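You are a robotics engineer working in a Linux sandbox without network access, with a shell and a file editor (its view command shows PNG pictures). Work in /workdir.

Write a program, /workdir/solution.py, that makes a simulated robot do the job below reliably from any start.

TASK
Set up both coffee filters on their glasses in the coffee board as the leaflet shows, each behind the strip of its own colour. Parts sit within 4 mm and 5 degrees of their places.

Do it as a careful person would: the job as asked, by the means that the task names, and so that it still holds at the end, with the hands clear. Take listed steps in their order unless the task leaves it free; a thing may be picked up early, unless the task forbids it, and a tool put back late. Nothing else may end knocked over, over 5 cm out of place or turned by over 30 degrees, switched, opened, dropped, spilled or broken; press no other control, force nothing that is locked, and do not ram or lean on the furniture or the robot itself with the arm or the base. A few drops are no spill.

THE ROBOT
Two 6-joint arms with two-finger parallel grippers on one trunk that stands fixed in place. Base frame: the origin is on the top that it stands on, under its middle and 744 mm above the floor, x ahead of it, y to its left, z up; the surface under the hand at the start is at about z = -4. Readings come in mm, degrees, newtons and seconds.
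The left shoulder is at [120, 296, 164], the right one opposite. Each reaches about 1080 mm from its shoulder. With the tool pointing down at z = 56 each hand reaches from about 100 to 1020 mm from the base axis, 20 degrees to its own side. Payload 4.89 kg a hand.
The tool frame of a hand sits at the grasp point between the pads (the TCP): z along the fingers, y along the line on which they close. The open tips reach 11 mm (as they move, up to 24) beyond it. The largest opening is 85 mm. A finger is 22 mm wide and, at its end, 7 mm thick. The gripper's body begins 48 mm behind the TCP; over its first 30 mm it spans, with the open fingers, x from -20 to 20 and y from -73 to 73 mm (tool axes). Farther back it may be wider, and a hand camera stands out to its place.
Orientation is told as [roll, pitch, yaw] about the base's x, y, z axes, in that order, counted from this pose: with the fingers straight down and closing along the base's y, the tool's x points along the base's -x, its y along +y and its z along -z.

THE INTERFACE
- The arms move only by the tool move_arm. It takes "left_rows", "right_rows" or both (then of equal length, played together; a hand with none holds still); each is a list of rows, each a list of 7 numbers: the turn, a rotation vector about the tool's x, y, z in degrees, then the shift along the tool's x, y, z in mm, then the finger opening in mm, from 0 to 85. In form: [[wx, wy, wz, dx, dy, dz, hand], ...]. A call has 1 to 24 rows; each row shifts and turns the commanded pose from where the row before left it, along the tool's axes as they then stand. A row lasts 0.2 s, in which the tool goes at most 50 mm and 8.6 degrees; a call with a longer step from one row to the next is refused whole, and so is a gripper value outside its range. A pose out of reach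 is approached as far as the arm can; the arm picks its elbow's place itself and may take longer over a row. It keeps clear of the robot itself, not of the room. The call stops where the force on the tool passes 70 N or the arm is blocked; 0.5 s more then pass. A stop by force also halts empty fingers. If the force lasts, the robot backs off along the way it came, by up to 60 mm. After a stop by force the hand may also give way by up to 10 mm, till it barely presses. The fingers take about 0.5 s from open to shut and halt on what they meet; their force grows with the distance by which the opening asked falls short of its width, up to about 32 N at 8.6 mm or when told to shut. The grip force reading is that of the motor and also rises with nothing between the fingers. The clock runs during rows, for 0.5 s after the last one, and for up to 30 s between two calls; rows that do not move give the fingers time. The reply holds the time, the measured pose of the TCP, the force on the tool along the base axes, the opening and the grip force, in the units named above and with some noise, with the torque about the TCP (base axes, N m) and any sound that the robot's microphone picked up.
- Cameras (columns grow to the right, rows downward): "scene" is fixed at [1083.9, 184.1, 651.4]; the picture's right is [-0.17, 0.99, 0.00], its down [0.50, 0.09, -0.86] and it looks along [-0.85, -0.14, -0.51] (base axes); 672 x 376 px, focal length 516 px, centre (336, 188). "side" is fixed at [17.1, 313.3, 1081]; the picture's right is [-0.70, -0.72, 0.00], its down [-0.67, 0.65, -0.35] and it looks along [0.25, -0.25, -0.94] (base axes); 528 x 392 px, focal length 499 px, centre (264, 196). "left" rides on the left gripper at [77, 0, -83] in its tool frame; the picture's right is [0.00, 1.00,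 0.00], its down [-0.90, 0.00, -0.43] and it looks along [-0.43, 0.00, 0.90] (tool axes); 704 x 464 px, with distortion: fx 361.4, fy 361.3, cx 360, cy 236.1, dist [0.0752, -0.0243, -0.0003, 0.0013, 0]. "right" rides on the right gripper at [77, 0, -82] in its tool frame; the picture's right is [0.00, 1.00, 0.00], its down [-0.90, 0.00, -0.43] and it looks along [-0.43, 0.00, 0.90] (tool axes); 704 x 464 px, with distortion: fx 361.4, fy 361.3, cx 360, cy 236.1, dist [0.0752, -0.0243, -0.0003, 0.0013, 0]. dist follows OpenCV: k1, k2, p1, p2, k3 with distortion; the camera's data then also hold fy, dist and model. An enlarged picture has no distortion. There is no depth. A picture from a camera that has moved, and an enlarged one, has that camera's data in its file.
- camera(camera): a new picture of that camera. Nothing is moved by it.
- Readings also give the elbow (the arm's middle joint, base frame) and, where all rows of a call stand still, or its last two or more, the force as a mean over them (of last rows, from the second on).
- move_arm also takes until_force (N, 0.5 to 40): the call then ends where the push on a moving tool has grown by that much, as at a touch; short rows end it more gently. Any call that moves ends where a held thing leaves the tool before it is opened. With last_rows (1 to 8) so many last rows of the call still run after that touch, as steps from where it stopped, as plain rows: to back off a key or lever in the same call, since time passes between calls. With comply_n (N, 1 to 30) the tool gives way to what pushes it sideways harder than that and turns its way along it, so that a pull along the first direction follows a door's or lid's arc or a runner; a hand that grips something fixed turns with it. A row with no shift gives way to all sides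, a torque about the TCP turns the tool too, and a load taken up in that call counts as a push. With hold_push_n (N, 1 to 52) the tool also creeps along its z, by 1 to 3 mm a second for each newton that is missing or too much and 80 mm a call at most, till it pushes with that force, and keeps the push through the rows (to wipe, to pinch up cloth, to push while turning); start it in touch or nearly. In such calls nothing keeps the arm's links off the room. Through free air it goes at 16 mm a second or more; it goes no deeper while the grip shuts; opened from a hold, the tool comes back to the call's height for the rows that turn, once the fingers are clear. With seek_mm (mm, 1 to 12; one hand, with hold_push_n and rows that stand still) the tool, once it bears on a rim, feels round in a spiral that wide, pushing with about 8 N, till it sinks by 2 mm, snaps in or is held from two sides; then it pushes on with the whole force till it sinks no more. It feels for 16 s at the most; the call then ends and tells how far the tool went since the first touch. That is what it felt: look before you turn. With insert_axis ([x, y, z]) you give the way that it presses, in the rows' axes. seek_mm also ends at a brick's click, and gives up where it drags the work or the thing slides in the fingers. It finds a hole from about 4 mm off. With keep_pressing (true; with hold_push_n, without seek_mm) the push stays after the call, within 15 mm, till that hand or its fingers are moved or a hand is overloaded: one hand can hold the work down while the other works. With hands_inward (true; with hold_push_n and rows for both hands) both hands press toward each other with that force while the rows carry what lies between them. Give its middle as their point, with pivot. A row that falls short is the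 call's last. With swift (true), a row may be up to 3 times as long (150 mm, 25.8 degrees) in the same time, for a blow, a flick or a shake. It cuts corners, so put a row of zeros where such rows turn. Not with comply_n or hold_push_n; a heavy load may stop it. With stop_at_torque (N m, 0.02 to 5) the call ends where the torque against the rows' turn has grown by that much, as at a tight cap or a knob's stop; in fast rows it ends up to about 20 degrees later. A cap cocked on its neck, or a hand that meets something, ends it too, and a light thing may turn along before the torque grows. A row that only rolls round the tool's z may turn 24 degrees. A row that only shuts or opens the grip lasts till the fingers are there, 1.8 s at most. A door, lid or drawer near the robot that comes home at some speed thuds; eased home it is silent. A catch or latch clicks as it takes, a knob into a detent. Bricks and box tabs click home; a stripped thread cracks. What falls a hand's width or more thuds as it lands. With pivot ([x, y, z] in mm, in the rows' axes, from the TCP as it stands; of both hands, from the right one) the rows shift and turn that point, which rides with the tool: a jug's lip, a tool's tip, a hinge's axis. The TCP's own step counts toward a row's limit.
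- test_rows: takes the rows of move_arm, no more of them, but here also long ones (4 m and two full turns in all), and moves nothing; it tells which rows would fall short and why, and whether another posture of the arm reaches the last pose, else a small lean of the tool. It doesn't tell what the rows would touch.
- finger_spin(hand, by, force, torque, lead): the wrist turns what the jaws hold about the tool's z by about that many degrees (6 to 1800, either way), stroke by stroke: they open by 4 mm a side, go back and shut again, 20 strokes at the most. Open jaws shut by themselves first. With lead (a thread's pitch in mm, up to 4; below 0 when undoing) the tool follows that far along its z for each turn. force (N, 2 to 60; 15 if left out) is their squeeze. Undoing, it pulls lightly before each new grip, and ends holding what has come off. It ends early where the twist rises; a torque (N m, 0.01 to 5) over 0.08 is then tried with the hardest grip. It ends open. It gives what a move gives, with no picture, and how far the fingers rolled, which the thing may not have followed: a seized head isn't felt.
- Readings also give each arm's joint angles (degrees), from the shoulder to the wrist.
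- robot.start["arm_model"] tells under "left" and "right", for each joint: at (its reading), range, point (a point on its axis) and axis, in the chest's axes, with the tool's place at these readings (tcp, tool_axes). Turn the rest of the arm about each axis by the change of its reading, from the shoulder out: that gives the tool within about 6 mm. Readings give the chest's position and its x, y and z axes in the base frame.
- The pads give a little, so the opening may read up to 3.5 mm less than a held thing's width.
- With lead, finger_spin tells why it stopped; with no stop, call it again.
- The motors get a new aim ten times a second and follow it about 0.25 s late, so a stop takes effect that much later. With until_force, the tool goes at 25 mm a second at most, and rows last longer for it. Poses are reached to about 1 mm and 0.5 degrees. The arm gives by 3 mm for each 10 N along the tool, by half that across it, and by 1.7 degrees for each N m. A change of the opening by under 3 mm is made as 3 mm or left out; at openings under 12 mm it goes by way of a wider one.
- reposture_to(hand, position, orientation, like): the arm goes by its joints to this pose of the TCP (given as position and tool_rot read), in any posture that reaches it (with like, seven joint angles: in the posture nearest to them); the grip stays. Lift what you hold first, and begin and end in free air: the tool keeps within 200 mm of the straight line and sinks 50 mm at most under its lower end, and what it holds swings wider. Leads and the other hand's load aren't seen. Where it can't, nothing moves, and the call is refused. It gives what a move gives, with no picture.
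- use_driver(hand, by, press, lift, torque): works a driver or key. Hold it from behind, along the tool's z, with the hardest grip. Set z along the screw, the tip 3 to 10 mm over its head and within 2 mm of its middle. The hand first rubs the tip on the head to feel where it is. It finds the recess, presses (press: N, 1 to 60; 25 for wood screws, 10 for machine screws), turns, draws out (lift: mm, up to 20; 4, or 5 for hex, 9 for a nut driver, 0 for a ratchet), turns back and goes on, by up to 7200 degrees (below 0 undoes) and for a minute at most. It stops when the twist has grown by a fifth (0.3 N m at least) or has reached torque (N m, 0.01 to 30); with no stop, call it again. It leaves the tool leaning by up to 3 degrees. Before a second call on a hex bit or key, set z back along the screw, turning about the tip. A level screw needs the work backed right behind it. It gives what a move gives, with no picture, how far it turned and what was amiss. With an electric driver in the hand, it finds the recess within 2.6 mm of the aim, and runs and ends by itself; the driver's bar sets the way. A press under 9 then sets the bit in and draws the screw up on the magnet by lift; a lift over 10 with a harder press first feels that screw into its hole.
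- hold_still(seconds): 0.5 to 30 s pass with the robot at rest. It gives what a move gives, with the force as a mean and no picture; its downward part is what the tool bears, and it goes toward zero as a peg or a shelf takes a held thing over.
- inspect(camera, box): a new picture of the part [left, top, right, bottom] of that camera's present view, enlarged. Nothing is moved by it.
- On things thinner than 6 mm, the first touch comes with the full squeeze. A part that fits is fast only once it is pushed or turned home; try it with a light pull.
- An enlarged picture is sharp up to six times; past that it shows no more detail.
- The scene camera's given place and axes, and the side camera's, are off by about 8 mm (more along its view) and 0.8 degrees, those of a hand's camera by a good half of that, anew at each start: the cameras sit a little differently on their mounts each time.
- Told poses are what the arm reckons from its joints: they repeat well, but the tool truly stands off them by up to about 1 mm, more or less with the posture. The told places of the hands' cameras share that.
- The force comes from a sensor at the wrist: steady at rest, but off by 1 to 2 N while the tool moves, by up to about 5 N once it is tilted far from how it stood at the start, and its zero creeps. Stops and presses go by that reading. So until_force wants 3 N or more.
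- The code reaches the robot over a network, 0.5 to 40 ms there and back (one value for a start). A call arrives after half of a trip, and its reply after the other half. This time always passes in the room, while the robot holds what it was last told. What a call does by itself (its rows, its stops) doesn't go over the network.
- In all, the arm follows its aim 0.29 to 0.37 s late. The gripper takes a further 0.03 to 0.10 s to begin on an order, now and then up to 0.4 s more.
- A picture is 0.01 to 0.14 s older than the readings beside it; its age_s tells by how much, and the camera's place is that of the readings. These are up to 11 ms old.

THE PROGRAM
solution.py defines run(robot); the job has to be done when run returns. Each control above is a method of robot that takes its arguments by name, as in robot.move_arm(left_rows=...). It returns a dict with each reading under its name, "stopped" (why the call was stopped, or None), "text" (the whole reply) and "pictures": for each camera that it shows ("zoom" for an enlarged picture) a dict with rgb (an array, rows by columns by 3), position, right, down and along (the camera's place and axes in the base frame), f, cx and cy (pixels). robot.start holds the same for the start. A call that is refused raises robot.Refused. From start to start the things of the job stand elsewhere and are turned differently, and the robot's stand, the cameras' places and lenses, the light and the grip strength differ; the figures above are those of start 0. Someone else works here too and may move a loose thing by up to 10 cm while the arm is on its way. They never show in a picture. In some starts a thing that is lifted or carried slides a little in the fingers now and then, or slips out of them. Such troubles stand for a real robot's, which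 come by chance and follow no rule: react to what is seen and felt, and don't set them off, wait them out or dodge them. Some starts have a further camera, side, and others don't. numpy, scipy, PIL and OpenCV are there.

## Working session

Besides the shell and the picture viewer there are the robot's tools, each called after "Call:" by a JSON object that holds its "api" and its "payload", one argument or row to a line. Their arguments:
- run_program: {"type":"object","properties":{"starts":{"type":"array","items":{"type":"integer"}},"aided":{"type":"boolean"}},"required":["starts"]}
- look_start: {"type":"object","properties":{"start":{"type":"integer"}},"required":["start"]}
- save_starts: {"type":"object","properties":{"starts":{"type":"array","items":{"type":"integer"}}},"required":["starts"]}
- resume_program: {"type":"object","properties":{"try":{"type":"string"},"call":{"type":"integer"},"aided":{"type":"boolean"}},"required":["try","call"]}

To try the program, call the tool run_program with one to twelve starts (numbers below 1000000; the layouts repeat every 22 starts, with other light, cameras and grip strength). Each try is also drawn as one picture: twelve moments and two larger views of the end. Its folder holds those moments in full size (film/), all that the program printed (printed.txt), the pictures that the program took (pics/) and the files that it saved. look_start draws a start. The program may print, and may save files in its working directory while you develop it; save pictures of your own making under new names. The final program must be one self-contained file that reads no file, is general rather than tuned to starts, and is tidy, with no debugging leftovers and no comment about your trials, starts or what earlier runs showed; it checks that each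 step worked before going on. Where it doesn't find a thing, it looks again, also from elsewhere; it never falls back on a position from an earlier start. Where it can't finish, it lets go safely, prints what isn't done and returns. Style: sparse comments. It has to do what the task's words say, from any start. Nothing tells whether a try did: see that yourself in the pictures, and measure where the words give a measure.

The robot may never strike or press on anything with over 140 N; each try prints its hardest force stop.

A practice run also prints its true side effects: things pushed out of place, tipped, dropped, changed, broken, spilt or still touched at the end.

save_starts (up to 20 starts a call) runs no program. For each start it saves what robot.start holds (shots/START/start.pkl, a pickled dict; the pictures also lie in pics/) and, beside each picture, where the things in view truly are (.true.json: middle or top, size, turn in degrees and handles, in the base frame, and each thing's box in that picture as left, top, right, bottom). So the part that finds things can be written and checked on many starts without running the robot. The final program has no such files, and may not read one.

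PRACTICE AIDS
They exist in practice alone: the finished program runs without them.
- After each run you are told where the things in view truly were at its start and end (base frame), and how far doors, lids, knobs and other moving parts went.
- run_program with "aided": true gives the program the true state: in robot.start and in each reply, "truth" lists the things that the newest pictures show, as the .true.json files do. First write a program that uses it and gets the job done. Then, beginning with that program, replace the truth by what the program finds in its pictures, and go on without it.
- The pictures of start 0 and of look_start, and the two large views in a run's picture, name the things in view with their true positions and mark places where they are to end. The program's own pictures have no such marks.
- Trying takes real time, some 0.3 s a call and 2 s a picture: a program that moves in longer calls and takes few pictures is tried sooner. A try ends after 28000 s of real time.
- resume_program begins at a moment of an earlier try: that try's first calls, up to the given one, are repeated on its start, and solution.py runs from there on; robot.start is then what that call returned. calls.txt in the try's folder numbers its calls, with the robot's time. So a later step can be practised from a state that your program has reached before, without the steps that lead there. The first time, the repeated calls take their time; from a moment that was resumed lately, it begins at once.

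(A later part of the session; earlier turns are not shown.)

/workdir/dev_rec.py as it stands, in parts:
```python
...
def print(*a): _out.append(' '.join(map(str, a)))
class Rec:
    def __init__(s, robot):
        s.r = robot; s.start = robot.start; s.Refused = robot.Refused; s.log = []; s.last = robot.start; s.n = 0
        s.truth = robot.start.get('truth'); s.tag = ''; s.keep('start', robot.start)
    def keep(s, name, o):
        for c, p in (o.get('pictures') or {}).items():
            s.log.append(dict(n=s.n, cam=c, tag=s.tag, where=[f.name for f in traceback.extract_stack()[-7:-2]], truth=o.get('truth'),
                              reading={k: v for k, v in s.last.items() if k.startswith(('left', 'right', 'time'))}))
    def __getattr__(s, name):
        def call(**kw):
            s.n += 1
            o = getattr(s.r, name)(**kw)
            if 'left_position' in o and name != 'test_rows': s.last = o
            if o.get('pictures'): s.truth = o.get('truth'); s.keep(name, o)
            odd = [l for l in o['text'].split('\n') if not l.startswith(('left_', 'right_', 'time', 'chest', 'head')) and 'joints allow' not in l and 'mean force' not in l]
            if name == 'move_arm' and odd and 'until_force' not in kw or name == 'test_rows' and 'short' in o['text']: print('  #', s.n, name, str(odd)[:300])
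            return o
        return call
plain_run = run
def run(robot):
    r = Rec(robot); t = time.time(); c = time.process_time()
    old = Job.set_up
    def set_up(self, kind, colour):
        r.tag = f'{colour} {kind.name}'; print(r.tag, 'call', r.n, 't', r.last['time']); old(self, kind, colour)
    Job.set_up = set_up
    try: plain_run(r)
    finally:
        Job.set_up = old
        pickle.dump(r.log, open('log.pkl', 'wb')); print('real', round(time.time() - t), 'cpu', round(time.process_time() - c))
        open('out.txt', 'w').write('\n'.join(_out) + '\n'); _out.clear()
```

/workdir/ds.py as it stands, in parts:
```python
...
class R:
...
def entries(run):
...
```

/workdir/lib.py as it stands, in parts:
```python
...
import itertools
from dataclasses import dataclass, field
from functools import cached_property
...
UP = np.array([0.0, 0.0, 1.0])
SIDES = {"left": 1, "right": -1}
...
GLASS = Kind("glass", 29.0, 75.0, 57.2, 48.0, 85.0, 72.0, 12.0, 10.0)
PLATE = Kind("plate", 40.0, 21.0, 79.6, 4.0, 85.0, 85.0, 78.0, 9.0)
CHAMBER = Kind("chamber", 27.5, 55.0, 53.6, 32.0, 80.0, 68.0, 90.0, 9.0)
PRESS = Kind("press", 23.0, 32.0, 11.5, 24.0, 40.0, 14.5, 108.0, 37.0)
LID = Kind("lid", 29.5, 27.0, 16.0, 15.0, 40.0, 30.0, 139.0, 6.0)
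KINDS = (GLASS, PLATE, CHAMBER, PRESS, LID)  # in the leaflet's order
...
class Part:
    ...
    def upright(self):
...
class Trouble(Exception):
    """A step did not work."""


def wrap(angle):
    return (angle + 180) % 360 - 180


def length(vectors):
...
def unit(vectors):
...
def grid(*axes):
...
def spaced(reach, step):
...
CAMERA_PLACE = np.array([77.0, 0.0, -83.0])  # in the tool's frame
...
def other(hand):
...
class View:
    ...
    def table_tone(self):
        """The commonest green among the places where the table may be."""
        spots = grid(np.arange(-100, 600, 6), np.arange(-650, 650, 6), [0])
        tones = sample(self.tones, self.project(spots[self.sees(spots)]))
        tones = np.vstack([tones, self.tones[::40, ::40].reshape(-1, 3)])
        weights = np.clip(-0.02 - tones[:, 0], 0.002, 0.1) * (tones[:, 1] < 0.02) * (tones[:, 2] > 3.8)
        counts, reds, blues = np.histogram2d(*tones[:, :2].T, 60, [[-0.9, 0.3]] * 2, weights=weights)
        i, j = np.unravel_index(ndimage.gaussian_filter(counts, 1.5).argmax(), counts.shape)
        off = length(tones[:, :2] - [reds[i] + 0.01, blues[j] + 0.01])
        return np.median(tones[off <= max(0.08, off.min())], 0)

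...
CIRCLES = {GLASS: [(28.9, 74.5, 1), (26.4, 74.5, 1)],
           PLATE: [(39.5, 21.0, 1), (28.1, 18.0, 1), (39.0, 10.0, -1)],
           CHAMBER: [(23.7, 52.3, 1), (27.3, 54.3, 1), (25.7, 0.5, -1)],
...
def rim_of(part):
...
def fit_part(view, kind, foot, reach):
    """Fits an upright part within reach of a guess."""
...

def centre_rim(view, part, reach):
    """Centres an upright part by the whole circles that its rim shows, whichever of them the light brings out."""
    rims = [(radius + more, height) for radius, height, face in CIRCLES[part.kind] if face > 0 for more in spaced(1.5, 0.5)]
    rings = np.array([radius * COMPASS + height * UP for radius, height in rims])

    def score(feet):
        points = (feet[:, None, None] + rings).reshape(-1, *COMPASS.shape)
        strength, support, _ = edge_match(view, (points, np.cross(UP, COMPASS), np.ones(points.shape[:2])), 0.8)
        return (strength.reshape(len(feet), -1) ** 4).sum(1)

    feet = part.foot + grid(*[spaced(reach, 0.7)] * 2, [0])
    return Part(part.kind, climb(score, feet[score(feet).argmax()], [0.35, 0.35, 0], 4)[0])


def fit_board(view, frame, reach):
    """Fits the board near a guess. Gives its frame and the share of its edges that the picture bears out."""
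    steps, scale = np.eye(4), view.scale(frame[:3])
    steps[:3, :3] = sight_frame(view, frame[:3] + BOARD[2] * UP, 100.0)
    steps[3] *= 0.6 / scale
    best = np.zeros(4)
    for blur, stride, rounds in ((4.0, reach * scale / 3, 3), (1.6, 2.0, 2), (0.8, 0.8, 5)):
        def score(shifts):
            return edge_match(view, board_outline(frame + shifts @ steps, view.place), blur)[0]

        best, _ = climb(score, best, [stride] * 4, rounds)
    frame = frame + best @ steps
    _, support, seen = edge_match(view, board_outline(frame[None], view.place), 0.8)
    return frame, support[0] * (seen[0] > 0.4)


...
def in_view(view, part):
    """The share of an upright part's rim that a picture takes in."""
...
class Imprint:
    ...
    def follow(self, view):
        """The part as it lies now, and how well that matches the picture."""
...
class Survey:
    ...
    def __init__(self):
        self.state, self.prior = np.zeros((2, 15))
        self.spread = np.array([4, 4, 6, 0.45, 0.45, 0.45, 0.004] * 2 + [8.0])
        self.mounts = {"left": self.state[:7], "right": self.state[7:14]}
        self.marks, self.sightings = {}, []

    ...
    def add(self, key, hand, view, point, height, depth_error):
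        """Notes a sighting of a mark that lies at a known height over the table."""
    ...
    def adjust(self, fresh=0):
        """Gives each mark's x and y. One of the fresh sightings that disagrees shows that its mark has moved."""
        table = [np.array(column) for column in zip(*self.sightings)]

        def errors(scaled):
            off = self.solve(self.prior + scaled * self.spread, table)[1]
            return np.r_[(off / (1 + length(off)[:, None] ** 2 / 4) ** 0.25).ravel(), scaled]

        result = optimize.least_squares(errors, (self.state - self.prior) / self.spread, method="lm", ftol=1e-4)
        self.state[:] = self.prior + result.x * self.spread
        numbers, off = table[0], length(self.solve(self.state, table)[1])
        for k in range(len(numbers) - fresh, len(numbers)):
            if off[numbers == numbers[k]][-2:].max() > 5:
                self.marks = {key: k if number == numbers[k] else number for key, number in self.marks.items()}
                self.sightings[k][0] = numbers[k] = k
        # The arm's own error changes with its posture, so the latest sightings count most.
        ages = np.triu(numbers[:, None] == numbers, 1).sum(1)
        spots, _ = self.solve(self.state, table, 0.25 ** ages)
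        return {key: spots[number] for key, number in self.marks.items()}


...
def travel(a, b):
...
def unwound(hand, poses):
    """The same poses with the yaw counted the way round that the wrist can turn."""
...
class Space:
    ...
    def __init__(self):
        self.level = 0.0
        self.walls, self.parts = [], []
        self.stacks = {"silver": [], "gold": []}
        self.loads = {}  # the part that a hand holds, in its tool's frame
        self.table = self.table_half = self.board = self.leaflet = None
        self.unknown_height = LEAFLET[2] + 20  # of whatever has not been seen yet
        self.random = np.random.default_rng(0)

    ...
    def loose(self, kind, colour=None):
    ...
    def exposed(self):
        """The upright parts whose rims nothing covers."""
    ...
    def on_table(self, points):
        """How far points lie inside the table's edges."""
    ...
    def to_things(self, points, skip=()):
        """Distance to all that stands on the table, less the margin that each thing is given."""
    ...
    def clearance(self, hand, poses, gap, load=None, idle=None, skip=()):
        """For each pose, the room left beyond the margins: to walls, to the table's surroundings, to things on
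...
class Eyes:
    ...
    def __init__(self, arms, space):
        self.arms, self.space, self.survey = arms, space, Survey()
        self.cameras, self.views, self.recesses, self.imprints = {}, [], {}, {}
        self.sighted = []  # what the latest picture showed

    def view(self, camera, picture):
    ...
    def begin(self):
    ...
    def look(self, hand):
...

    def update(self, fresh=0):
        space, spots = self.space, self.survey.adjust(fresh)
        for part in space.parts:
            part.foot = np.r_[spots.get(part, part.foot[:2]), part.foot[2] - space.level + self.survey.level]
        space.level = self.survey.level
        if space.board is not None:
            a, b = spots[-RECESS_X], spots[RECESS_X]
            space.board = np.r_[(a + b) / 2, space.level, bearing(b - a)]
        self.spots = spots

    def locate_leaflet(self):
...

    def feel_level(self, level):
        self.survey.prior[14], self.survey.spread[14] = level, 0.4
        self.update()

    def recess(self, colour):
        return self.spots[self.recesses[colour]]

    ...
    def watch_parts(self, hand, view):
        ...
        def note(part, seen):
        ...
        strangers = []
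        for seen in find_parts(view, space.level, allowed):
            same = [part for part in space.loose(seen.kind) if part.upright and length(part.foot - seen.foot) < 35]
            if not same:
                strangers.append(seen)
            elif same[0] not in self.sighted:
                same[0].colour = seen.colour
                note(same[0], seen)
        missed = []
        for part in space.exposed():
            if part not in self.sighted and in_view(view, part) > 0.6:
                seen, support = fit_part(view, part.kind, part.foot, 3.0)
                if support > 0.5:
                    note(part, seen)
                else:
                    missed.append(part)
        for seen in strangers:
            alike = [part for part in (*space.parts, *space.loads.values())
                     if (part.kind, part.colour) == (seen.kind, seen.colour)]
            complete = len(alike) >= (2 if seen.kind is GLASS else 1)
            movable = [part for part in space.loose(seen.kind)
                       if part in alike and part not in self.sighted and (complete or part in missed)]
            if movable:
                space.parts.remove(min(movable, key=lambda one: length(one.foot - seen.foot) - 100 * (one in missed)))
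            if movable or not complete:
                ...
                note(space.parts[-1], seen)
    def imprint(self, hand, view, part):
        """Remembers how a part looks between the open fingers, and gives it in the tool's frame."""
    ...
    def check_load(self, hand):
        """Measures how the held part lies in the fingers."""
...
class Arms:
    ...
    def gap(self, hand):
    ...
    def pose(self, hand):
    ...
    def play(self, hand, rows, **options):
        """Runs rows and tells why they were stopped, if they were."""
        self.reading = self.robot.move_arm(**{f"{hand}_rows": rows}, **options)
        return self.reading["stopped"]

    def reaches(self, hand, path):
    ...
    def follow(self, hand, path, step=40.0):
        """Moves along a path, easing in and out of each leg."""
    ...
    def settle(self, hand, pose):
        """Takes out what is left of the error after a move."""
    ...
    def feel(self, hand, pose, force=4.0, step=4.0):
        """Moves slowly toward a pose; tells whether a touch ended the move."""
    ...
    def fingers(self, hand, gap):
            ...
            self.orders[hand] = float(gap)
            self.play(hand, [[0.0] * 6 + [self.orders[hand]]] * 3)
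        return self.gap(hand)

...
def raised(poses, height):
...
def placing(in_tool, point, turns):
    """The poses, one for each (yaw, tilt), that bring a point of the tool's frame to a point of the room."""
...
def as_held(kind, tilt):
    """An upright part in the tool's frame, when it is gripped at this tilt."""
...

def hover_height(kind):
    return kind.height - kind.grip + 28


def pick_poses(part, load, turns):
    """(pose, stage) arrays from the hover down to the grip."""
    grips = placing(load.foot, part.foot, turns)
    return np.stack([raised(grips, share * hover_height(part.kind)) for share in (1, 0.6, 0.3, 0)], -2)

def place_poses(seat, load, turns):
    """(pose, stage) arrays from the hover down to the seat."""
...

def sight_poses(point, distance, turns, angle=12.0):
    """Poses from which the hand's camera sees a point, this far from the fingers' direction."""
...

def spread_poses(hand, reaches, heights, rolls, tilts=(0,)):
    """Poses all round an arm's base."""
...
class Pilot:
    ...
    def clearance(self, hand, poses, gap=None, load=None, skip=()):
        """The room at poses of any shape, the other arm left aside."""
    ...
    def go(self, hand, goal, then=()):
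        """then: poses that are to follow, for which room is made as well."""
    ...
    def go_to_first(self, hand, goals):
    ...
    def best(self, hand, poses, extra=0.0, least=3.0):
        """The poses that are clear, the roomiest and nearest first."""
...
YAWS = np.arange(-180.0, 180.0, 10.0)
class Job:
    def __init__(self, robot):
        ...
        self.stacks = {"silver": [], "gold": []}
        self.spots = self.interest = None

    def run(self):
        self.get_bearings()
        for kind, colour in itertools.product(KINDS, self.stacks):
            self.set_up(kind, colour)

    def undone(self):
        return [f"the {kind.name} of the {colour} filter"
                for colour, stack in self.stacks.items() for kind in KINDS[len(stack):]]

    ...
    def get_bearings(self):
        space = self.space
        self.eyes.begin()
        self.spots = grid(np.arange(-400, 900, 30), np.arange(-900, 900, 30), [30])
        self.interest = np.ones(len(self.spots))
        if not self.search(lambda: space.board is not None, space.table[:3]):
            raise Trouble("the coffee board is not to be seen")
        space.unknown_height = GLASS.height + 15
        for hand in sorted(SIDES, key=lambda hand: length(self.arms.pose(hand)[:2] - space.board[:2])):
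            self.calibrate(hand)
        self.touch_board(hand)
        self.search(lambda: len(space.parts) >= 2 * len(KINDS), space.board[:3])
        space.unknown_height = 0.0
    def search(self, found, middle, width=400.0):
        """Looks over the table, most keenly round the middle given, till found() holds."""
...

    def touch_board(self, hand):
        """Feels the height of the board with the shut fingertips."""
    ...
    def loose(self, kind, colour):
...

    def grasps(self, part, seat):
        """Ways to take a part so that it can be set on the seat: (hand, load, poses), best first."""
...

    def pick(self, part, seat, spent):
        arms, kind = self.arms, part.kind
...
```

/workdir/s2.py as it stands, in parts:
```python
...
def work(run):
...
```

```bash
cd /workdir && export OMP_NUM_THREADS=1; python - <<'E'
def edit(f,*pairs):
    s=open(f).read()
    for a,b in pairs:
        if isinstance(a,tuple):
            i=s.index(a[0]); j=s.index(a[1],i) if a[1] else len(s); s=s[:i]+b+s[j:]
        else:
            assert a in s,(f,a); s=s.replace(a,b)
    open(f,'w').write(s)
open('ed.py','w').write('''def edit(f,*pairs):
    f='/workdir/'+f; s=open(f).read()
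    for a,b in pairs:
        if isinstance(a,tuple):
            i=s.index(a[0]); j=s.index(a[1],i) if a[1] else len(s); s=s[:i]+b+s[j:]
        else:
            assert a in s,(f,a); s=s.replace(a,b)
    open(f,'w').write(s)
''')
edit('src/50_outline.py',(('def centre_rim','def fit_board'),''),("(39.5, 21.0, 1), (28.1, 18.0, 1), (39.0, 10.0, -1)","(39.9, 20.7, 1), (38.2, 20.7, 1), (28.1, 17.7, 1)"))
edit('src/56_survey.py',("self.state, self.prior = np.zeros((2, 15))","self.state = np.zeros(15)"),("self.prior + scaled","scaled"),("(self.state - self.prior)","self.state"),("self.prior + result.x","result.x"))
edit('src/65_eyes.py',(('    def feel_level','    def recess'),''),
("self.cameras, self.views, self.recesses, self.imprints = {}, [], {}, {}\n        self.sighted = []  # what the latest picture showed",
 "self.cameras, self.recesses, self.spots, self.imprints, self.views = {}, {}, {}, {}, []\n        self.sighted, self.missed = [], []  # what the latest picture showed, and what it should have shown"),
("        self.sighted = []\n        self.watch","        self.sighted, self.missed = [], []\n        self.watch"),
("def update(self, fresh=0)","def update(self, fresh)"),
(("        missed = []\n","        for seen in strangers"),'''        for part in space.exposed():
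            # From straight above, a chamber's rim is lost among the circles of the plate under it.
            hazy = part.kind is CHAMBER and part in placed and unit(view.place - rim_of(part))[2] > 0.96
            if part not in self.sighted and in_view(view, part) > 0.55 and not hazy:
                seen, support = fit_part(view, part.kind, part.foot, 3.0)
                if support > 0.5:
                    note(part, seen)
                else:
                    self.missed.append(part)
'''),("part in missed","part in self.missed"),("one in missed","one in self.missed"))
edit('src/70_arms.py',('''        return self.reading["stopped"]
''','''        if "left the tool" in (self.reading["stopped"] or ""):
            raise Trouble("it slipped out of the fingers")
        return self.reading["stopped"]

    def rest(self, hand, rows=3):
        """Holds a hand still; gives the force and the torque on it."""
        self.play(hand, [[0.0] * 6 + [self.orders[hand]]] * rows)
        return np.array([self.reading[f"{hand}_wrist_force"], self.reading[f"{hand}_ft_torque"]], float)
'''),("            self.play(hand, [[0.0] * 6 + [self.orders[hand]]] * 3)\n        return self.gap","            self.rest(hand)\n        return self.gap"))
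edit('src/75_grasp.py',("    return kind.height - kind.grip + 28\n","    \"\"\"From the grip up to where the fingertips clear every loose part.\"\"\"\n    return GLASS.height + 25 - kind.grip\n"),
("def hover_height",'''def upright_tilt(load):
    """The tilt at which a hand holds its load upright."""
    return np.degrees(np.arctan2(load.axis[0], -load.axis[2]))


def hover_height'''),
("(1, 0.6, 0.3, 0)","(1, 0.7, 0.4, 0.2, 0)"),
(("def sight_poses","def spread_poses"),'''def sight_poses(point, distance, turns, angle=12.0, aside=0.0):
    """Poses from which the hand's camera sees a point, so far toward the fingers and so far to the side."""
    ray = unit(np.tan(np.radians([-angle, aside, 45])))
    return placing(CAMERA_PLACE + distance * ray, point, turns)


'''))
edit('src/80_job.py',("        self.stacks = {\"silver\": [], \"gold\": []}\n",""),
("        self.spots = self.interest = None\n","        self.spots = grid(np.arange(-400, 900, 30), np.arange(-900, 900, 30), [30])\n        self.interest = np.ones(len(self.spots))\n        self.last_seen = None  # where a part went missing\n        self.tried = []  # hands and grips that have not worked for the present part\n"),
("        self.eyes.begin()\n        self.spots = grid(np.arange(-400, 900, 30), np.arange(-900, 900, 30), [30])\n        self.interest = np.ones(len(self.spots))\n","        self.eyes.begin()\n"),
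("product(KINDS, self.stacks):\n            self.set_up(kind, colour)\n","product(KINDS, self.space.stacks):\n            self.set_up(kind, colour)\n        for stack in self.space.stacks.values():\n            self.confirm(stack)\n"),
("in self.stacks.items()","in self.space.stacks.items()"),
("        self.touch_board(hand)\n","            self.eyes.locate_leaflet()\n"),
(("    def touch_board","    def grasps"),'''    def find(self, kind, colour):
        space = self.space
        if not space.loose(kind, colour) or self.last_seen is not None:
            self.interest[:] = 1
            count = len(space.parts)
            if self.last_seen is not None:
                self.search(lambda: len(space.parts) > count, self.last_seen, 150.0)
            if not self.search(lambda: space.loose(kind, colour), space.board[:3]):
                raise Impasse(f"the {kind.name} of the {colour} filter is nowhere to be seen")
        self.last_seen, space.unknown_height = None, 0.0
        return min(space.loose(kind, colour), key=lambda part: length(part.foot - self.seat(colour)))

    def lose(self, part):
        if part in self.space.parts:
            self.space.parts.remove(part)
            self.last_seen, self.space.unknown_height = part.foot, GLASS.height + 15

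    def bearer(self, colour):
        """What a filter's next part is to be centred on."""
        stack = self.space.stacks[colour]
        return stack[min(len(stack), KINDS.index(PRESS)) - 1] if stack else "board"

    def seat(self, colour):
        """Where the foot of a filter's next part belongs."""
        stack = self.space.stacks[colour]
        middle = self.bearer(colour).foot[:2] if stack else self.eyes.recess(colour)
        return np.r_[middle, self.space.level + KINDS[len(stack)].seat]

    def confirm(self, stack):
        """Makes sure that the top part of a filter is in its place, from several sides if need be."""
        part = stack[-1]
        hands = sorted(SIDES, key=lambda hand: length(self.arms.pose(hand)[:3] - part.foot))
        for hand, (distance, angle) in itertools.product(hands, ((240, 4), (290, 12))):
            if part in self.eyes.sighted:
                break
            with suppress(Trouble):
                poses = sight_poses(rim_of(part), distance, grid(YAWS, [0]), angle)
                self.pilot.go_to_first(hand, self.pilot.best(hand, poses))
                self.eyes.look(hand)
        if part not in self.eyes.sighted:
            self.lose(stack.pop())
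            raise Trouble(f"the {part.kind.name} is not in its place")

    # Handling

    def set_up(self, kind, colour):
        space, self.tried = self.space, []
        for _ in range(10):
            carried = bool(space.loads)
            try:
                if not carried:
                    self.fetch(kind, colour)
                for hand in list(space.loads):
                    self.place(hand, colour)
                    return
            except Trouble as trouble:
                print(f"The {kind.name} of the {colour} filter: {trouble}.")
                self.recover(keep=not carried)
        raise Impasse(f"the {kind.name} of the {colour} filter would not go in")

    def fetch(self, kind, colour):
        """Picks a part up; one that no grip would bring to its seat is only stood on a better spot."""
        part = self.find(kind, colour)
        ways = self.grasps(part, self.seat(colour)) if part.upright else []
        hand = self.pick(part, ways or self.grasps(part, self.free_spots(part.foot)[0]))
        if not ways:
            self.put_down(hand)

'''),
(("    def pick(",None),'''    def pick(self, part, ways):
        arms, kind = self.arms, part.kind
        for hand, load, poses in ways:
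            with suppress(Trouble):
                arms.fingers(hand, kind.opening)
                self.pilot.go(hand, raised(poses[-1], hover_height(kind)), poses)
                break
        else:
            raise Trouble("neither hand gets at it")
        self.eyes.look(hand)
        way = pick_poses(part, load, poses[-1, 3:])
        if part in self.eyes.missed:
            self.tried.append((hand, way[-1]))
            self.lose(part)
        if part not in self.space.parts or length(way[-1] - poses[-1]) > 5:
            raise Trouble("it is not where it was")
        if self.pilot.clearance(hand, way, kind.opening, skip=(part, "table")).min() < -6:
            raise Trouble("something is in the way")
        self.tried.append((hand, way[-1]))
        arms.settle(hand, raised(way[-1], kind.height - kind.grip + 12))
        if arms.feel(hand, way[-1], 6.0) and arms.pose(hand)[2] > way[-1, 2] + 1.5:
            raise Trouble("the fingers met something on the way down")
        seen = copy.copy(part)
        view = self.eyes.look(hand)
        if part not in self.space.parts or length(part.foot - seen.foot) > 3:
            raise Trouble("it is not between the fingers")
        load = self.eyes.imprint(hand, view, seen)
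        if abs(arms.fingers(hand, max(kind.width - 10, 0)) - kind.width) > 3.5:
            raise Trouble("the fingers did not close on it")
        self.space.parts.remove(part)
        self.space.loads[hand] = load
        arms.follow(hand, [arms.pose(hand), raised(way[-1], 30)], 10)
        self.eyes.check_load(hand)
        return hand

    def sight_seat(self, hand, colour):
        """Looks at the seat with the hand turned as it will set the part down; gives that yaw."""
        load, bearer = self.space.loads[hand], self.bearer(colour)
        kind, turns = load.kind, grid(YAWS, [upright_tilt(load)])
        for distances in ((215, 250, 300), (280, 330), (400,), (230, 260)):
            seat, under = self.seat(colour), [*self.space.stacks[colour], "board"]
            rooms = self.pilot.clearance(hand, place_poses(seat, load, turns), kind.release, skip=under).min(1)
            usable = rooms > max(-4, min(rooms.max(), 20) - 12)
            views = grid(distances, (-24, 24) if kind in (PRESS, LID) else [0])
            sights = np.vstack([sight_poses(seat + kind.entry * UP, distance, turns[usable], 5, aside)
                                for distance, aside in views])
            extra = np.add.outer(0.1 * views[:, 0], -2 * np.minimum(rooms[usable], 20)).ravel()
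            yaw = self.pilot.go_to_first(hand, self.pilot.best(hand, sights, extra) if usable.any() else [])[3]
            self.arms.rest(hand, 1)
            self.eyes.look(hand)
            if bearer in self.eyes.sighted and length(self.seat(colour) - seat) < 8:
                return yaw
        raise Trouble("its seat is not to be seen")

    def place(self, hand, colour):
        arms, space, stack = self.arms, self.space, self.space.stacks[colour]
        yaw = self.sight_seat(hand, colour)
        seat, load = self.seat(colour), space.loads[hand]
        poses = place_poses(seat, load, [yaw, upright_tilt(load)])
        self.pilot.go(hand, poses[0], poses)
        foot = self.insert(hand, seat, yaw)
        stack.append(self.release(hand, foot))
        self.confirm(stack)

    def insert(self, hand, seat, yaw):
        """Lowers the load into its seat. Where it lands on the rim, it tries again away from the side that touched."""
        arms, kind = self.arms, self.space.loads[hand].kind
        offsets = grid(spaced(4, 0.5), spaced(4, 0.5), [0])
        doubts = (length(offsets) / 1.5) ** 2
        for _ in range(7):
            load, offset = self.eyes.check_load(hand), offsets[doubts.argmin()]
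            if abs(upright_tilt(load) - arms.pose(hand)[4]) > 8:
                raise Trouble("it has turned in the fingers")
            home = placing(load.foot, seat + offset, [yaw, upright_tilt(load)])
            arms.settle(hand, raised(home, kind.entry + 7))
            unloaded = arms.rest(hand)
            if not arms.feel(hand, raised(home, -6), step=2.5):
                raise Trouble("there is no seat under it")
            high = arms.pose(hand)[2] - home[2]
            force, torque = arms.rest(hand) - unloaded
            lever = seat + offset - home[:3]
            touch = np.cross(UP, 1000 * torque - np.cross(lever, force)) / max(force[2], 3.0)
            debug("  insert", hand, home[3:].round(), offset[:2], round(high, 1), force.round(1), touch[:2].round())
            if high < min(0.45 * kind.entry, 4):
                return seat + offset
            doubts += 50 * (length(offsets - offset) < 1.1) + 0.4 * unit(offsets - offset) @ touch
            arms.follow(hand, [arms.pose(hand), raised(home, max(high, kind.entry) + 9)])
        raise Trouble("it does not go home")

    def release(self, hand, foot):
        arms, load = self.arms, self.space.loads.pop(hand)
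        part = Part(load.kind, foot, load.colour)
        self.space.parts.append(part)
        arms.fingers(hand, part.kind.release)
        arms.follow(hand, [arms.pose(hand), raised(arms.pose(hand), hover_height(part.kind))], 15)
        arms.fingers(hand, 85)
        self.eyes.look(hand)
        return part

    def free_spots(self, near):
        """Roomy places on the table, the best first."""
        space = self.space
        spots = self.spots * [1, 1, 0] + (space.level + 5) * UP
        room = np.minimum(space.to_things(spots), space.on_table(spots) - 40)
        merits = np.minimum(room, 90) - 0.06 * length(spots - near) - 0.06 * length(spots - space.board[:3])
        order = np.argsort(-merits)
        return spots[order[room[order] > 50]] - 5 * UP

    def put_down(self, hand):
        """Stands the load on a free spot of the table."""
        arms, load = self.arms, self.space.loads[hand]
        turns = grid(YAWS, [np.clip(upright_tilt(load), -50, 65)])
        for spot in self.free_spots(arms.pose(hand)[:3])[:90:3]:
            ways = unwound(hand, place_poses(spot, load, turns))
            ways = ways[self.pilot.clearance(hand, ways, load.kind.release, skip=("table",)).min(1) > 4]
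            if len(ways):
                way = ways[travel(ways[:, 0], arms.pose(hand)).argmin()]
                self.pilot.go(hand, way[0], way)
                arms.feel(hand, raised(way[-1], -6))
                self.release(hand, spot)
                return
        raise Trouble("there is no room to put it down")

    def recover(self, keep):
        """Lifts the hands off the work and notes a lost load; one that is still held is kept or put down."""
        arms, space = self.arms, self.space
        for hand in SIDES:
            with suppress(Trouble):
                here, load = arms.pose(hand), space.loads.get(hand)
                if load:
                    arms.rest(hand, 5)
                    if arms.gap(hand) < load.kind.width - 5:
                        del space.loads[hand]
                        self.last_seen, space.unknown_height = here[:3], GLASS.height + 15
                if hand not in space.loads:
                    arms.fingers(hand, min(85, arms.gap(hand) + 20))
                if space.clearance(hand, here, arms.gap(hand), space.loads.get(hand))[0, 2] < 12:
                    arms.follow(hand, [here, raised(here, max(45, space.level + 125 - here[2]))], 15)
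                if hand in space.loads and not keep:
                    self.put_down(hand)

    def withdraw(self):
        """Lets go of what is still held and takes both hands well clear."""
        for _ in range(2):
            self.recover(keep=False)
        for hand in SIDES:
            here = self.arms.pose(hand)
            poses = here + grid(spaced(100, 50), spaced(100, 50), [max(340 - here[2], 0)], [0], [-here[4]])
            with suppress(Trouble):
                self.pilot.go_to_first(hand, self.pilot.best(hand, poses))


def run(robot):
    job = Job(robot)
    try:
        job.run()
    except (Trouble, Impasse) as trouble:
        print(f"Stopped: {trouble}. Not done: {', '.join(job.undone())}.")
    job.withdraw()
'''),
("""            i, j = np.unravel_index""","""            for _, grip in filter(lambda tried: tried[0] == hand, self.tried):
                costs += 12 * (travel(picks[:, -1:], grip) < 50)
            i, j = np.unravel_index"""))
edit('src/10_head.py',("from dataclasses","from contextlib import suppress\nfrom dataclasses"),('''    """A step did not work."""
''','''    """A step did not work."""


class Impasse(Exception):
    """The job cannot go on."""
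'''))
edit('dev_rec.py',("class Rec:","debug = print\nclass Rec:"),
("    try: plain_run(r)\n","    try: plain_run(r)\n    except Exception: print(traceback.format_exc())\n"))
E
./build.sh dev_rec.py; python -c "import solution"; python -m pyflakes lib.py 2>&1 | head; wc -l lib.py
```

```text
python3.13: No module named pyflakes
1695 lib.py
```

Call:
{"api": "run_program", "payload": {
  "starts": [0,47,49,53,66,67],
  "aided": true
}}

```text
start 0: the program ran to its end; ended at 429 s after 351 calls; force stops 0; side effects: none; picture: runs/013_start0/film.png
truly, at the start (base frame, mm): coffee glass middle [368.0, 145.0, 33.0], turned -76.0 degrees; silver filter plate middle [242.0, -385.0, 6.0], turned -151.0 degrees; silver filter chamber middle [356.0, 295.0, 23.0], turned 79.0 degrees; silver filter press middle [138.0, -85.0, 12.0], turned -169.0 degrees; silver filter lid middle [220.0, 442.0, 9.0], turned 133.0 degrees; coffee glass middle [383.0, -256.0, 33.0], turned -69.0 degrees; gold filter plate middle [211.0, 177.0, 6.0], turned -83.0 degrees; gold filter chamber middle [483.0, -300.0, 23.0], turned 77.0 degrees; gold filter press middle [102.0, 179.0, 12.0], turned 83.0 degrees; gold filter lid middle [224.0, -287.0, 9.0], turned 101.0 degrees; coffee filter leaflet middle [587.0, 64.0, 128.0], turned -98.0 degrees; coffee board middle [292.0, -54.0, 7.0], turned -84.0 degrees
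truly, at the end (base frame, mm): coffee glass middle [285.0, 9.0, 45.0], turned -116.0 degrees; silver filter plate middle [284.0, 9.0, 84.0], turned 170.0 degrees; silver filter chamber middle [284.0, 9.0, 113.0], turned 139.0 degrees; silver filter press middle [285.0, 9.0, 120.0], turned -179.0 degrees; silver filter lid middle [284.0, 9.0, 148.0], turned -147.0 degrees; coffee glass middle [299.0, -119.0, 45.0], turned -79.0 degrees; gold filter plate middle [299.0, -120.0, 84.0], turned -93.0 degrees; gold filter chamber middle [299.0, -120.0, 113.0], turned 57.0 degrees; gold filter press middle [299.0, -121.0, 120.0], turned -157.0 degrees; gold filter lid middle [299.0, -121.0, 148.0], turned 102.0 degrees; coffee board middle [292.0, -54.0, 7.0], turned -84.0 degrees; coffee filter leaflet middle [587.0, 64.0, 128.0], turned -98.0 degrees

start 47: the program ran to its end; ended at 471 s after 354 calls; force stops 0; side effects: none; picture: runs/013_start47/film.png
truly, at the start (base frame, mm): coffee glass middle [395.0, 44.0, 32.0], turned -97.0 degrees; silver filter plate middle [-45.0, -337.0, 5.0], turned -13.0 degrees; silver filter chamber middle [130.0, 218.0, 22.0], turned -39.0 degrees; silver filter press middle [204.0, -398.0, 11.0], turned 74.0 degrees; silver filter lid middle [15.0, 120.0, 8.0], turned 72.0 degrees; coffee glass middle [229.0, -285.0, 32.0], turned -1.0 degrees; gold filter plate middle [216.0, 357.0, 5.0], turned 159.0 degrees; gold filter chamber middle [290.0, -197.0, 22.0], turned 156.0 degrees; gold filter press middle [340.0, 199.0, 11.0], turned 109.0 degrees; gold filter lid middle [128.0, -311.0, 8.0], turned -154.0 degrees; coffee filter leaflet middle [522.0, -148.0, 127.0], turned -110.0 degrees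; coffee board middle [195.0, -51.0, 6.0], turned -104.0 degrees
truly, at the end (base frame, mm): coffee glass middle [211.0, 12.0, 44.0], turned -127.0 degrees; silver filter plate middle [211.0, 12.0, 83.0], turned -73.0 degrees; silver filter chamber middle [211.0, 12.0, 112.0], turned -29.0 degrees; silver filter press middle [211.0, 12.0, 119.0], turned 65.0 degrees; silver filter lid middle [210.0, 12.0, 147.0], turned 127.0 degrees; coffee glass middle [180.0, -114.0, 44.0], turned 59.0 degrees; gold filter plate middle [180.0, -114.0, 83.0], turned 89.0 degrees; gold filter chamber middle [181.0, -113.0, 112.0], turned 95.0 degrees; gold filter press middle [181.0, -114.0, 119.0], turned 49.0 degrees; gold filter lid middle [180.0, -113.0, 147.0], turned -114.0 degrees; coffee board middle [195.0, -51.0, 6.0], turned -104.0 degrees; coffee filter leaflet middle [522.0, -148.0, 127.0], turned -110.0 degrees

start 49: the program ran to its end; ended at 431 s after 338 calls; force stops 0; side effects: none; picture: runs/013_start49/film.png
truly, at the start (base frame, mm): coffee glass middle [340.0, 76.0, 31.0], turned -133.0 degrees; silver filter plate middle [97.0, -253.0, 4.0], turned 135.0 degrees; silver filter chamber middle [103.0, 212.0, 21.0], turned -175.0 degrees; silver filter press middle [1.0, -122.0, 9.0], turned -157.0 degrees; silver filter lid middle [440.0, 347.0, 7.0], turned -40.0 degrees; coffee glass middle [260.0, -184.0, 31.0], turned -98.0 degrees; gold filter plate middle [194.0, 425.0, 4.0], turned -48.0 degrees; gold filter chamber middle [355.0, -123.0, 21.0], turned 108.0 degrees; gold filter press middle [413.0, 219.0, 9.0], turned -142.0 degrees; gold filter lid middle [231.0, -413.0, 7.0], turned -130.0 degrees; coffee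 filter leaflet middle [551.0, -74.0, 126.0], turned -94.0 degrees; coffee board middle [201.0, -5.0, 4.0], turned -94.0 degrees
truly, at the end (base frame, mm): coffee glass middle [205.0, 60.0, 43.0], turned -113.0 degrees; silver filter plate middle [206.0, 60.0, 82.0], turned 95.0 degrees; silver filter chamber middle [205.0, 60.0, 111.0], turned 154.0 degrees; silver filter press middle [205.0, 60.0, 117.0], turned -78.0 degrees; silver filter lid middle [205.0, 59.0, 146.0], turned -40.0 degrees; coffee glass middle [197.0, -69.0, 43.0], turned -149.0 degrees; gold filter plate middle [196.0, -69.0, 82.0], turned -50.0 degrees; gold filter chamber middle [197.0, -69.0, 111.0], turned 38.0 degrees; gold filter press middle [197.0, -69.0, 117.0], turned -162.0 degrees; gold filter lid middle [197.0, -69.0, 146.0], turned 160.0 degrees; coffee board middle [201.0, -5.0, 4.0], turned -94.0 degrees; coffee filter leaflet middle [551.0, -74.0, 126.0], turned -94.0 degrees

start 53: the program ran to its end; ended at 514 s after 390 calls; force stops 0; side effects: none; picture: runs/013_start53/film.png
truly, at the start (base frame, mm): coffee glass middle [241.0, 176.0, 37.0], turned -139.0 degrees; silver filter plate middle [-106.0, -249.0, 10.0], turned -151.0 degrees; silver filter chamber middle [277.0, 420.0, 27.0], turned -50.0 degrees; silver filter press middle [67.0, -266.0, 15.0], turned 175.0 degrees; silver filter lid middle [373.0, 318.0, 13.0], turned 168.0 degrees; coffee glass middle [270.0, -254.0, 37.0], turned 173.0 degrees; gold filter plate middle [334.0, 12.0, 10.0], turned -28.0 degrees; gold filter chamber middle [182.0, -321.0, 27.0], turned -177.0 degrees; gold filter press middle [90.0, 283.0, 15.0], turned 96.0 degrees; gold filter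 lid middle [186.0, -221.0, 13.0], turned 151.0 degrees; coffee filter leaflet middle [535.0, -116.0, 132.0], turned -103.0 degrees; coffee board middle [187.0, -33.0, 10.0], turned -102.0 degrees
truly, at the end (base frame, mm): coffee glass middle [200.0, 30.0, 49.0], turned -168.0 degrees; silver filter plate middle [199.0, 31.0, 88.0], turned -59.0 degrees; silver filter chamber middle [199.0, 31.0, 117.0], turned -70.0 degrees; silver filter lid middle [198.0, 30.0, 152.0], turned 167.0 degrees; coffee glass middle [172.0, -96.0, 49.0], turned -167.0 degrees; gold filter plate middle [172.0, -98.0, 88.0], turned -124.0 degrees; gold filter chamber middle [171.0, -97.0, 117.0], turned -167.0 degrees; gold filter press middle [171.0, -98.0, 123.0], turned 78.0 degrees; gold filter lid middle [171.0, -97.0, 152.0], turned 111.0 degrees; coffee board middle [187.0, -33.0, 10.0], turned -102.0 degrees; coffee filter leaflet middle [535.0, -116.0, 132.0], turned -103.0 degrees

start 66: the program ran to its end; ended at 151 s after 107 calls; force stops 0; side effects: none; picture: runs/013_start66/film.png
truly, at the start (base frame, mm): coffee glass middle [368.0, 145.0, 33.0], turned -76.0 degrees; silver filter plate middle [242.0, -385.0, 6.0], turned -151.0 degrees; silver filter chamber middle [356.0, 295.0, 23.0], turned 79.0 degrees; silver filter press middle [138.0, -85.0, 12.0], turned -169.0 degrees; silver filter lid middle [220.0, 442.0, 9.0], turned 133.0 degrees; coffee glass middle [383.0, -256.0, 33.0], turned -69.0 degrees; gold filter plate middle [211.0, 177.0, 6.0], turned -83.0 degrees; gold filter chamber middle [483.0, -300.0, 23.0], turned 77.0 degrees; gold filter press middle [102.0, 179.0, 12.0], turned 83.0 degrees; gold filter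 lid middle [224.0, -287.0, 9.0], turned 101.0 degrees; coffee filter leaflet middle [587.0, 64.0, 128.0], turned -98.0 degrees; coffee board middle [292.0, -54.0, 7.0], turned -84.0 degrees
truly, at the end (base frame, mm): coffee glass middle [285.0, 10.0, 45.0], turned -15.0 degrees; silver filter plate middle [242.0, -385.0, 6.0], turned -151.0 degrees; silver filter chamber middle [356.0, 295.0, 23.0], turned 79.0 degrees; silver filter press middle [138.0, -85.0, 12.0], turned -169.0 degrees; silver filter lid middle [220.0, 442.0, 9.0], turned 133.0 degrees; coffee glass middle [299.0, -119.0, 45.0], turned -59.0 degrees; gold filter plate middle [211.0, 177.0, 6.0], turned -83.0 degrees; gold filter chamber middle [483.0, -300.0, 23.0], turned 77.0 degrees; gold filter press middle [102.0, 179.0, 12.0], turned 83.0 degrees; gold filter lid middle [224.0, -287.0, 9.0], turned 101.0 degrees; coffee board middle [292.0, -54.0, 7.0], turned -84.0 degrees; coffee filter leaflet middle [587.0, 64.0, 128.0], turned -98.0 degrees

start 67: the program ran to its end; ended at 417 s after 330 calls; force stops 0; side effects: none; picture: runs/013_start67/film.png
truly, at the start (base frame, mm): coffee glass middle [249.0, 225.0, 33.0], turned -47.0 degrees; silver filter plate middle [135.0, -275.0, 6.0], turned 121.0 degrees; silver filter chamber middle [395.0, 290.0, 23.0], turned -64.0 degrees; silver filter press middle [399.0, -157.0, 11.0], turned -19.0 degrees; coffee glass middle [431.0, -45.0, 33.0], turned -57.0 degrees; gold filter plate middle [376.0, 108.0, 6.0], turned -110.0 degrees; gold filter chamber middle [516.0, -266.0, 23.0], turned -153.0 degrees; gold filter press middle [93.0, 215.0, 11.0], turned -162.0 degrees; gold filter lid middle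 [325.0, -324.0, 9.0], turned -145.0 degrees; coffee filter leaflet middle [586.0, 53.0, 128.0], turned -77.0 degrees; coffee board middle [242.0, -19.0, 6.0], turned -80.0 degrees
truly, at the end (base frame, mm): coffee glass middle [230.0, 45.0, 45.0], turned 23.0 degrees; silver filter plate middle [231.0, 45.0, 84.0], turned 112.0 degrees; silver filter chamber middle [231.0, 45.0, 113.0], turned -95.0 degrees; silver filter press middle [230.0, 45.0, 119.0], turned -19.0 degrees; silver filter lid middle [230.0, 45.0, 148.0], turned 94.0 degrees; coffee glass middle [253.0, -83.0, 45.0], turned -66.0 degrees; gold filter plate middle [252.0, -83.0, 84.0], turned -21.0 degrees; gold filter chamber middle [253.0, -83.0, 113.0], turned 136.0 degrees; gold filter press middle [253.0, -83.0, 119.0], turned -113.0 degrees; gold filter lid middle [253.0, -83.0, 148.0], turned 175.0 degrees; coffee board middle [242.0, -19.0, 6.0], turned -80.0 degrees; coffee filter leaflet middle [586.0, 53.0, 128.0], turned -77.0 degrees
```

```bash
cd /workdir && ls runs/013_start66; for r in 66 53 47; do echo == $r; grep -v ' call ' runs/013_start$r/out.txt | cut -c1-170; done; grep -h -v -e ' call ' -e insert runs/013_start{0,49,67}/out.txt; grep -c insert runs/013*/out.txt
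```

```text
calls.txt
film
film.png
log.pkl
out.txt
pics
printed.txt
solution.py
== 66
  insert left [ 0. -0.] [0. 0.] 0.2 [-0.2  0.6  1.5] [ 18. -50.]
  insert right [-70.   0.] [0. 0.] 0.4 [0.7 0.  1.2] [-22.   7.]
The plate of the silver filter: neither hand gets at it.
The plate of the silver filter: neither hand gets at it.
The plate of the silver filter: neither hand gets at it.
The plate of the silver filter: neither hand gets at it.
The plate of the silver filter: neither hand gets at it.
The plate of the silver filter: neither hand gets at it.
The plate of the silver filter: neither hand gets at it.
The plate of the silver filter: neither hand gets at it.
The plate of the silver filter: neither hand gets at it.
The plate of the silver filter: neither hand gets at it.
Stopped: the plate of the silver filter would not go in. Not done: the plate of the silver filter, the chamber of the silver filter, the press of the silver filter, the l
real 129 cpu 21
== 53
  insert left [-210.    0.] [0. 0.] 0.2 [0.  0.1 1.5] [13. -9.]
  insert right [-70.  -0.] [0. 0.] 0.0 [0.  0.2 1.3] [ -3. -11.]
  insert right [200.  10.] [0. 0.] 1.2 [ 0.5 -0.1  0.6] [-15.  -3.]
  insert right [110.  -0.] [0. 0.] 0.1 [-0.2  0.   1. ] [11. -7.]
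  # 174 move_arm ['stopped in row 9 (right hand): the held thing left the tool; the commanded pose is now the measured one']
The chamber of the silver filter: it is not to be seen in the fingers.
  insert right [80. -0.] [0. 0.] -0.3 [0.1 0.1 0.6] [ 5. 12.]
  insert left [-90.  -0.] [0. 0.] -0.3 [ 0.5 -0.4  0.2] [-46.  41.]
  insert left [-60.   0.] [0. 0.] -0.1 [0.3 0.4 0.9] [-22. -29.]
  insert right [ 40. -10.] [0. 0.] -0.1 [0.1 0.2 0.6] [-6. -4.]
  insert left [ 0. -0.] [0. 0.] -0.1 [0.2 0.4 1.7] [-19. -29.]
  insert left [-10.  -0.] [0. 0.] 0.3 [0.2 0.1 1.2] [ -9. -11.]
real 469 cpu 44
== 47
  insert left [-210.    0.] [0. 0.] -0.4 [ 0.1 -0.1  1.6] [ 1. -1.]
  insert left [-130.    0.] [0. 0.] -0.6 [0.2 0.4 1.2] [ -4. -39.]
  insert left [-90. -10.] [0. 0.] -0.5 [0.2 0.1 0.2] [-21. -11.]
The plate of the gold filter: it is not where it was.
  insert right [100.  -0.] [0. 0.] 0.2 [ 0.2 -0.4  1.3] [ 2. 22.]
  insert right [110.  -0.] [0. 0.] -0.4 [0.  0.4 0.8] [  0. -31.]
  insert right [50.  0.] [0. 0.] 0.1 [-0.5 -0.3  1.6] [32. 22.]
  insert left [-150.  -10.] [0. 0.] -0.7 [-0.2  0.1  0.4] [ 7. -5.]
  insert left [-210.   -0.] [0. 0.] -0.2 [ 0.3 -0.1  0.5] [-12. -12.]
  insert right [90. 20.] [0. 0.] 1.1 [0.  0.7 1.2] [ -0. -26.]
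  # 319 test_rows ["left hand would fall short: row 21, 22, 23, 24 (row 21: the arm would meet the robot's body; short by 4.0 mm and 0.0 degrees; no clear posture reaches
  insert left [-50. -10.] [0. 0.] -0.5 [0.  0.1 1.3] [-14.  10.]
real 425 cpu 37
The plate of the silver filter: it is not where it was.
real 388 cpu 34
real 402 cpu 35
real 388 cpu 33
runs/013_start0/out.txt:10
runs/013_start47/out.txt:10
runs/013_start49/out.txt:10
runs/013_start53/out.txt:10
runs/013_start66/out.txt:2
runs/013_start67/out.txt:10
```

```bash
cd /workdir && export OMP_NUM_THREADS=1; python - <<'E'
from ed import edit
edit('dev_rec.py',("            if 'left_position' in o","            s.replies.append((name, kw, light(o)))\n            if 'left_position' in o"),
("class Rec:","def light(o): return {k: (list(v) if k == 'pictures' else v) for k, v in o.items()}\nclass Rec:"),
("s.n = 0\n","s.n = 0; s.replies = [('start', {}, light(robot.start))]\n"),
("        pickle.dump(s.log" if 0 else "        pickle.dump(r.log","        pickle.dump(r.replies, open('replies.pkl', 'wb')); pickle.dump(r.log"))
E
cat > r2.py <<'E'
from ds import *
np.set_printoptions(suppress=True,precision=1,linewidth=170)
E,M=entries(sys.argv[1])
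st=dict(E[0]['reading'],pictures={e['cam']:load(e['file']) for e in E if e['n']==0}); rb=R(st); j=Job(rb); arms,sp,ey=j.arms,j.space,j.eyes; ey.begin()
for e in E:
    if e['n']==0 or e['tag']: continue
    h=e['cam']; arms.reading=e['reading']; rb.camera=lambda camera:dict(pictures={h:load(e['file'])}); ey.look(h)
ey.locate_leaflet(); sp.unknown_height=0; arms.reading=E[-1]['reading']
print(sp.table,sp.table_half,sp.walls,sp.board,sp.leaflet,[(p.kind.name,p.colour,p.foot) for p in sp.parts if p.kind is PLATE],[arms.pose(h) for h in SIDES])
p=sp.loose(PLATE,'silver')[0]
for h,l,ps in j.grasps(p,np.r_[ey.recess('silver'),75]):
    print(h,ps[-1],sp.clearance(h,[arms.pose(h),ps[3]],85,idle=arms.pose(other(h))))
for h in SIDES: print(sp.clearance(h,unwound(h,pick_poses(p,as_held(PLATE,0),grid(YAWS,[0])))[:,-1],85,skip=(p,'table')).max(0))
E
python r2.py runs/013_start66; python - <<'E'
from ds import *
E,M=entries('runs/013_start53')
for e in E:
    if 160<e['n']<215: print(e['n'],e['reading']['time'],e['where'][-3:],e['arms'].pose(e['cam']).round(),[(t['centre'],t['tilt']) for t in e['truth'] if 'silver filter chamber' in t['name']])
E
```

```text
[354.2 -41.2   0.    6. ] [402. 612.] [(array([-0.1,  1. ,  0. ]), np.float64(534.0))] [292.2 -54.3  -4.1 -84. ] [485.8  77.7  -4.1 -97.8] [('plate', 'gold', array([211.6, 177.9,  -4.1])), ('plate', 'silver', array([27.7, 17. , -4.1]))] [array([375.2, 329.2, 329.4,   4. ,  -0.1]), array([ 298.8, -118.6,  126.8,  -70. ,    0.3])]
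[ 46.4 133.  -45.  -44.3 419.4]
[445.7 111.1 -45.  -44.3 521.8]
164 221.0 ['pick', 'look', 'picture'] [277. 422. 121. 110.   0.] [([277.0, 420.0, 27.0], 0)]
169 227.0 ['pick', 'look', 'picture'] [277. 421.  51. 110.   0.] [([277.0, 420.0, 27.0], 0)]
172 230.7 ['pick', 'check_load', 'picture'] [276. 420.  81. 110.   0.] [([276.0, 420.0, 56.0], 0)]
178 236.5 ['sight_seat', 'look', 'picture'] [209.  89. 229.  80.  -0.] [([264.0, 279.0, 27.0], 0)]
181 238.7 ['insert', 'check_load', 'picture'] [199.  31. 180.  80.   0.] [([264.0, 279.0, 27.0], 0)]
186 244.5 ['look_further', 'look', 'picture'] [381.  64. 430. -20.  20.] [([264.0, 279.0, 27.0], 0)]
192 251.9 ['pick', 'look', 'picture'] [264. 278. 118.  80.   0.] [([264.0, 279.0, 27.0], 0)]
197 257.9 ['pick', 'look', 'picture'] [265. 280.  50.  80.   0.] [([264.0, 279.0, 27.0], 0)]
200 261.4 ['pick', 'check_load', 'picture'] [264. 279.  80.  80.   0.] [([264.0, 279.0, 56.0], 0)]
206 267.7 ['sight_seat', 'look', 'picture'] [209.  89. 229.  80.   0.] [([209.0, 88.0, 205.0], 0)]
209 269.9 ['insert', 'check_load', 'picture'] [199.  31. 180.  80.   0.] [([199.0, 31.0, 156.0], 0)]
```

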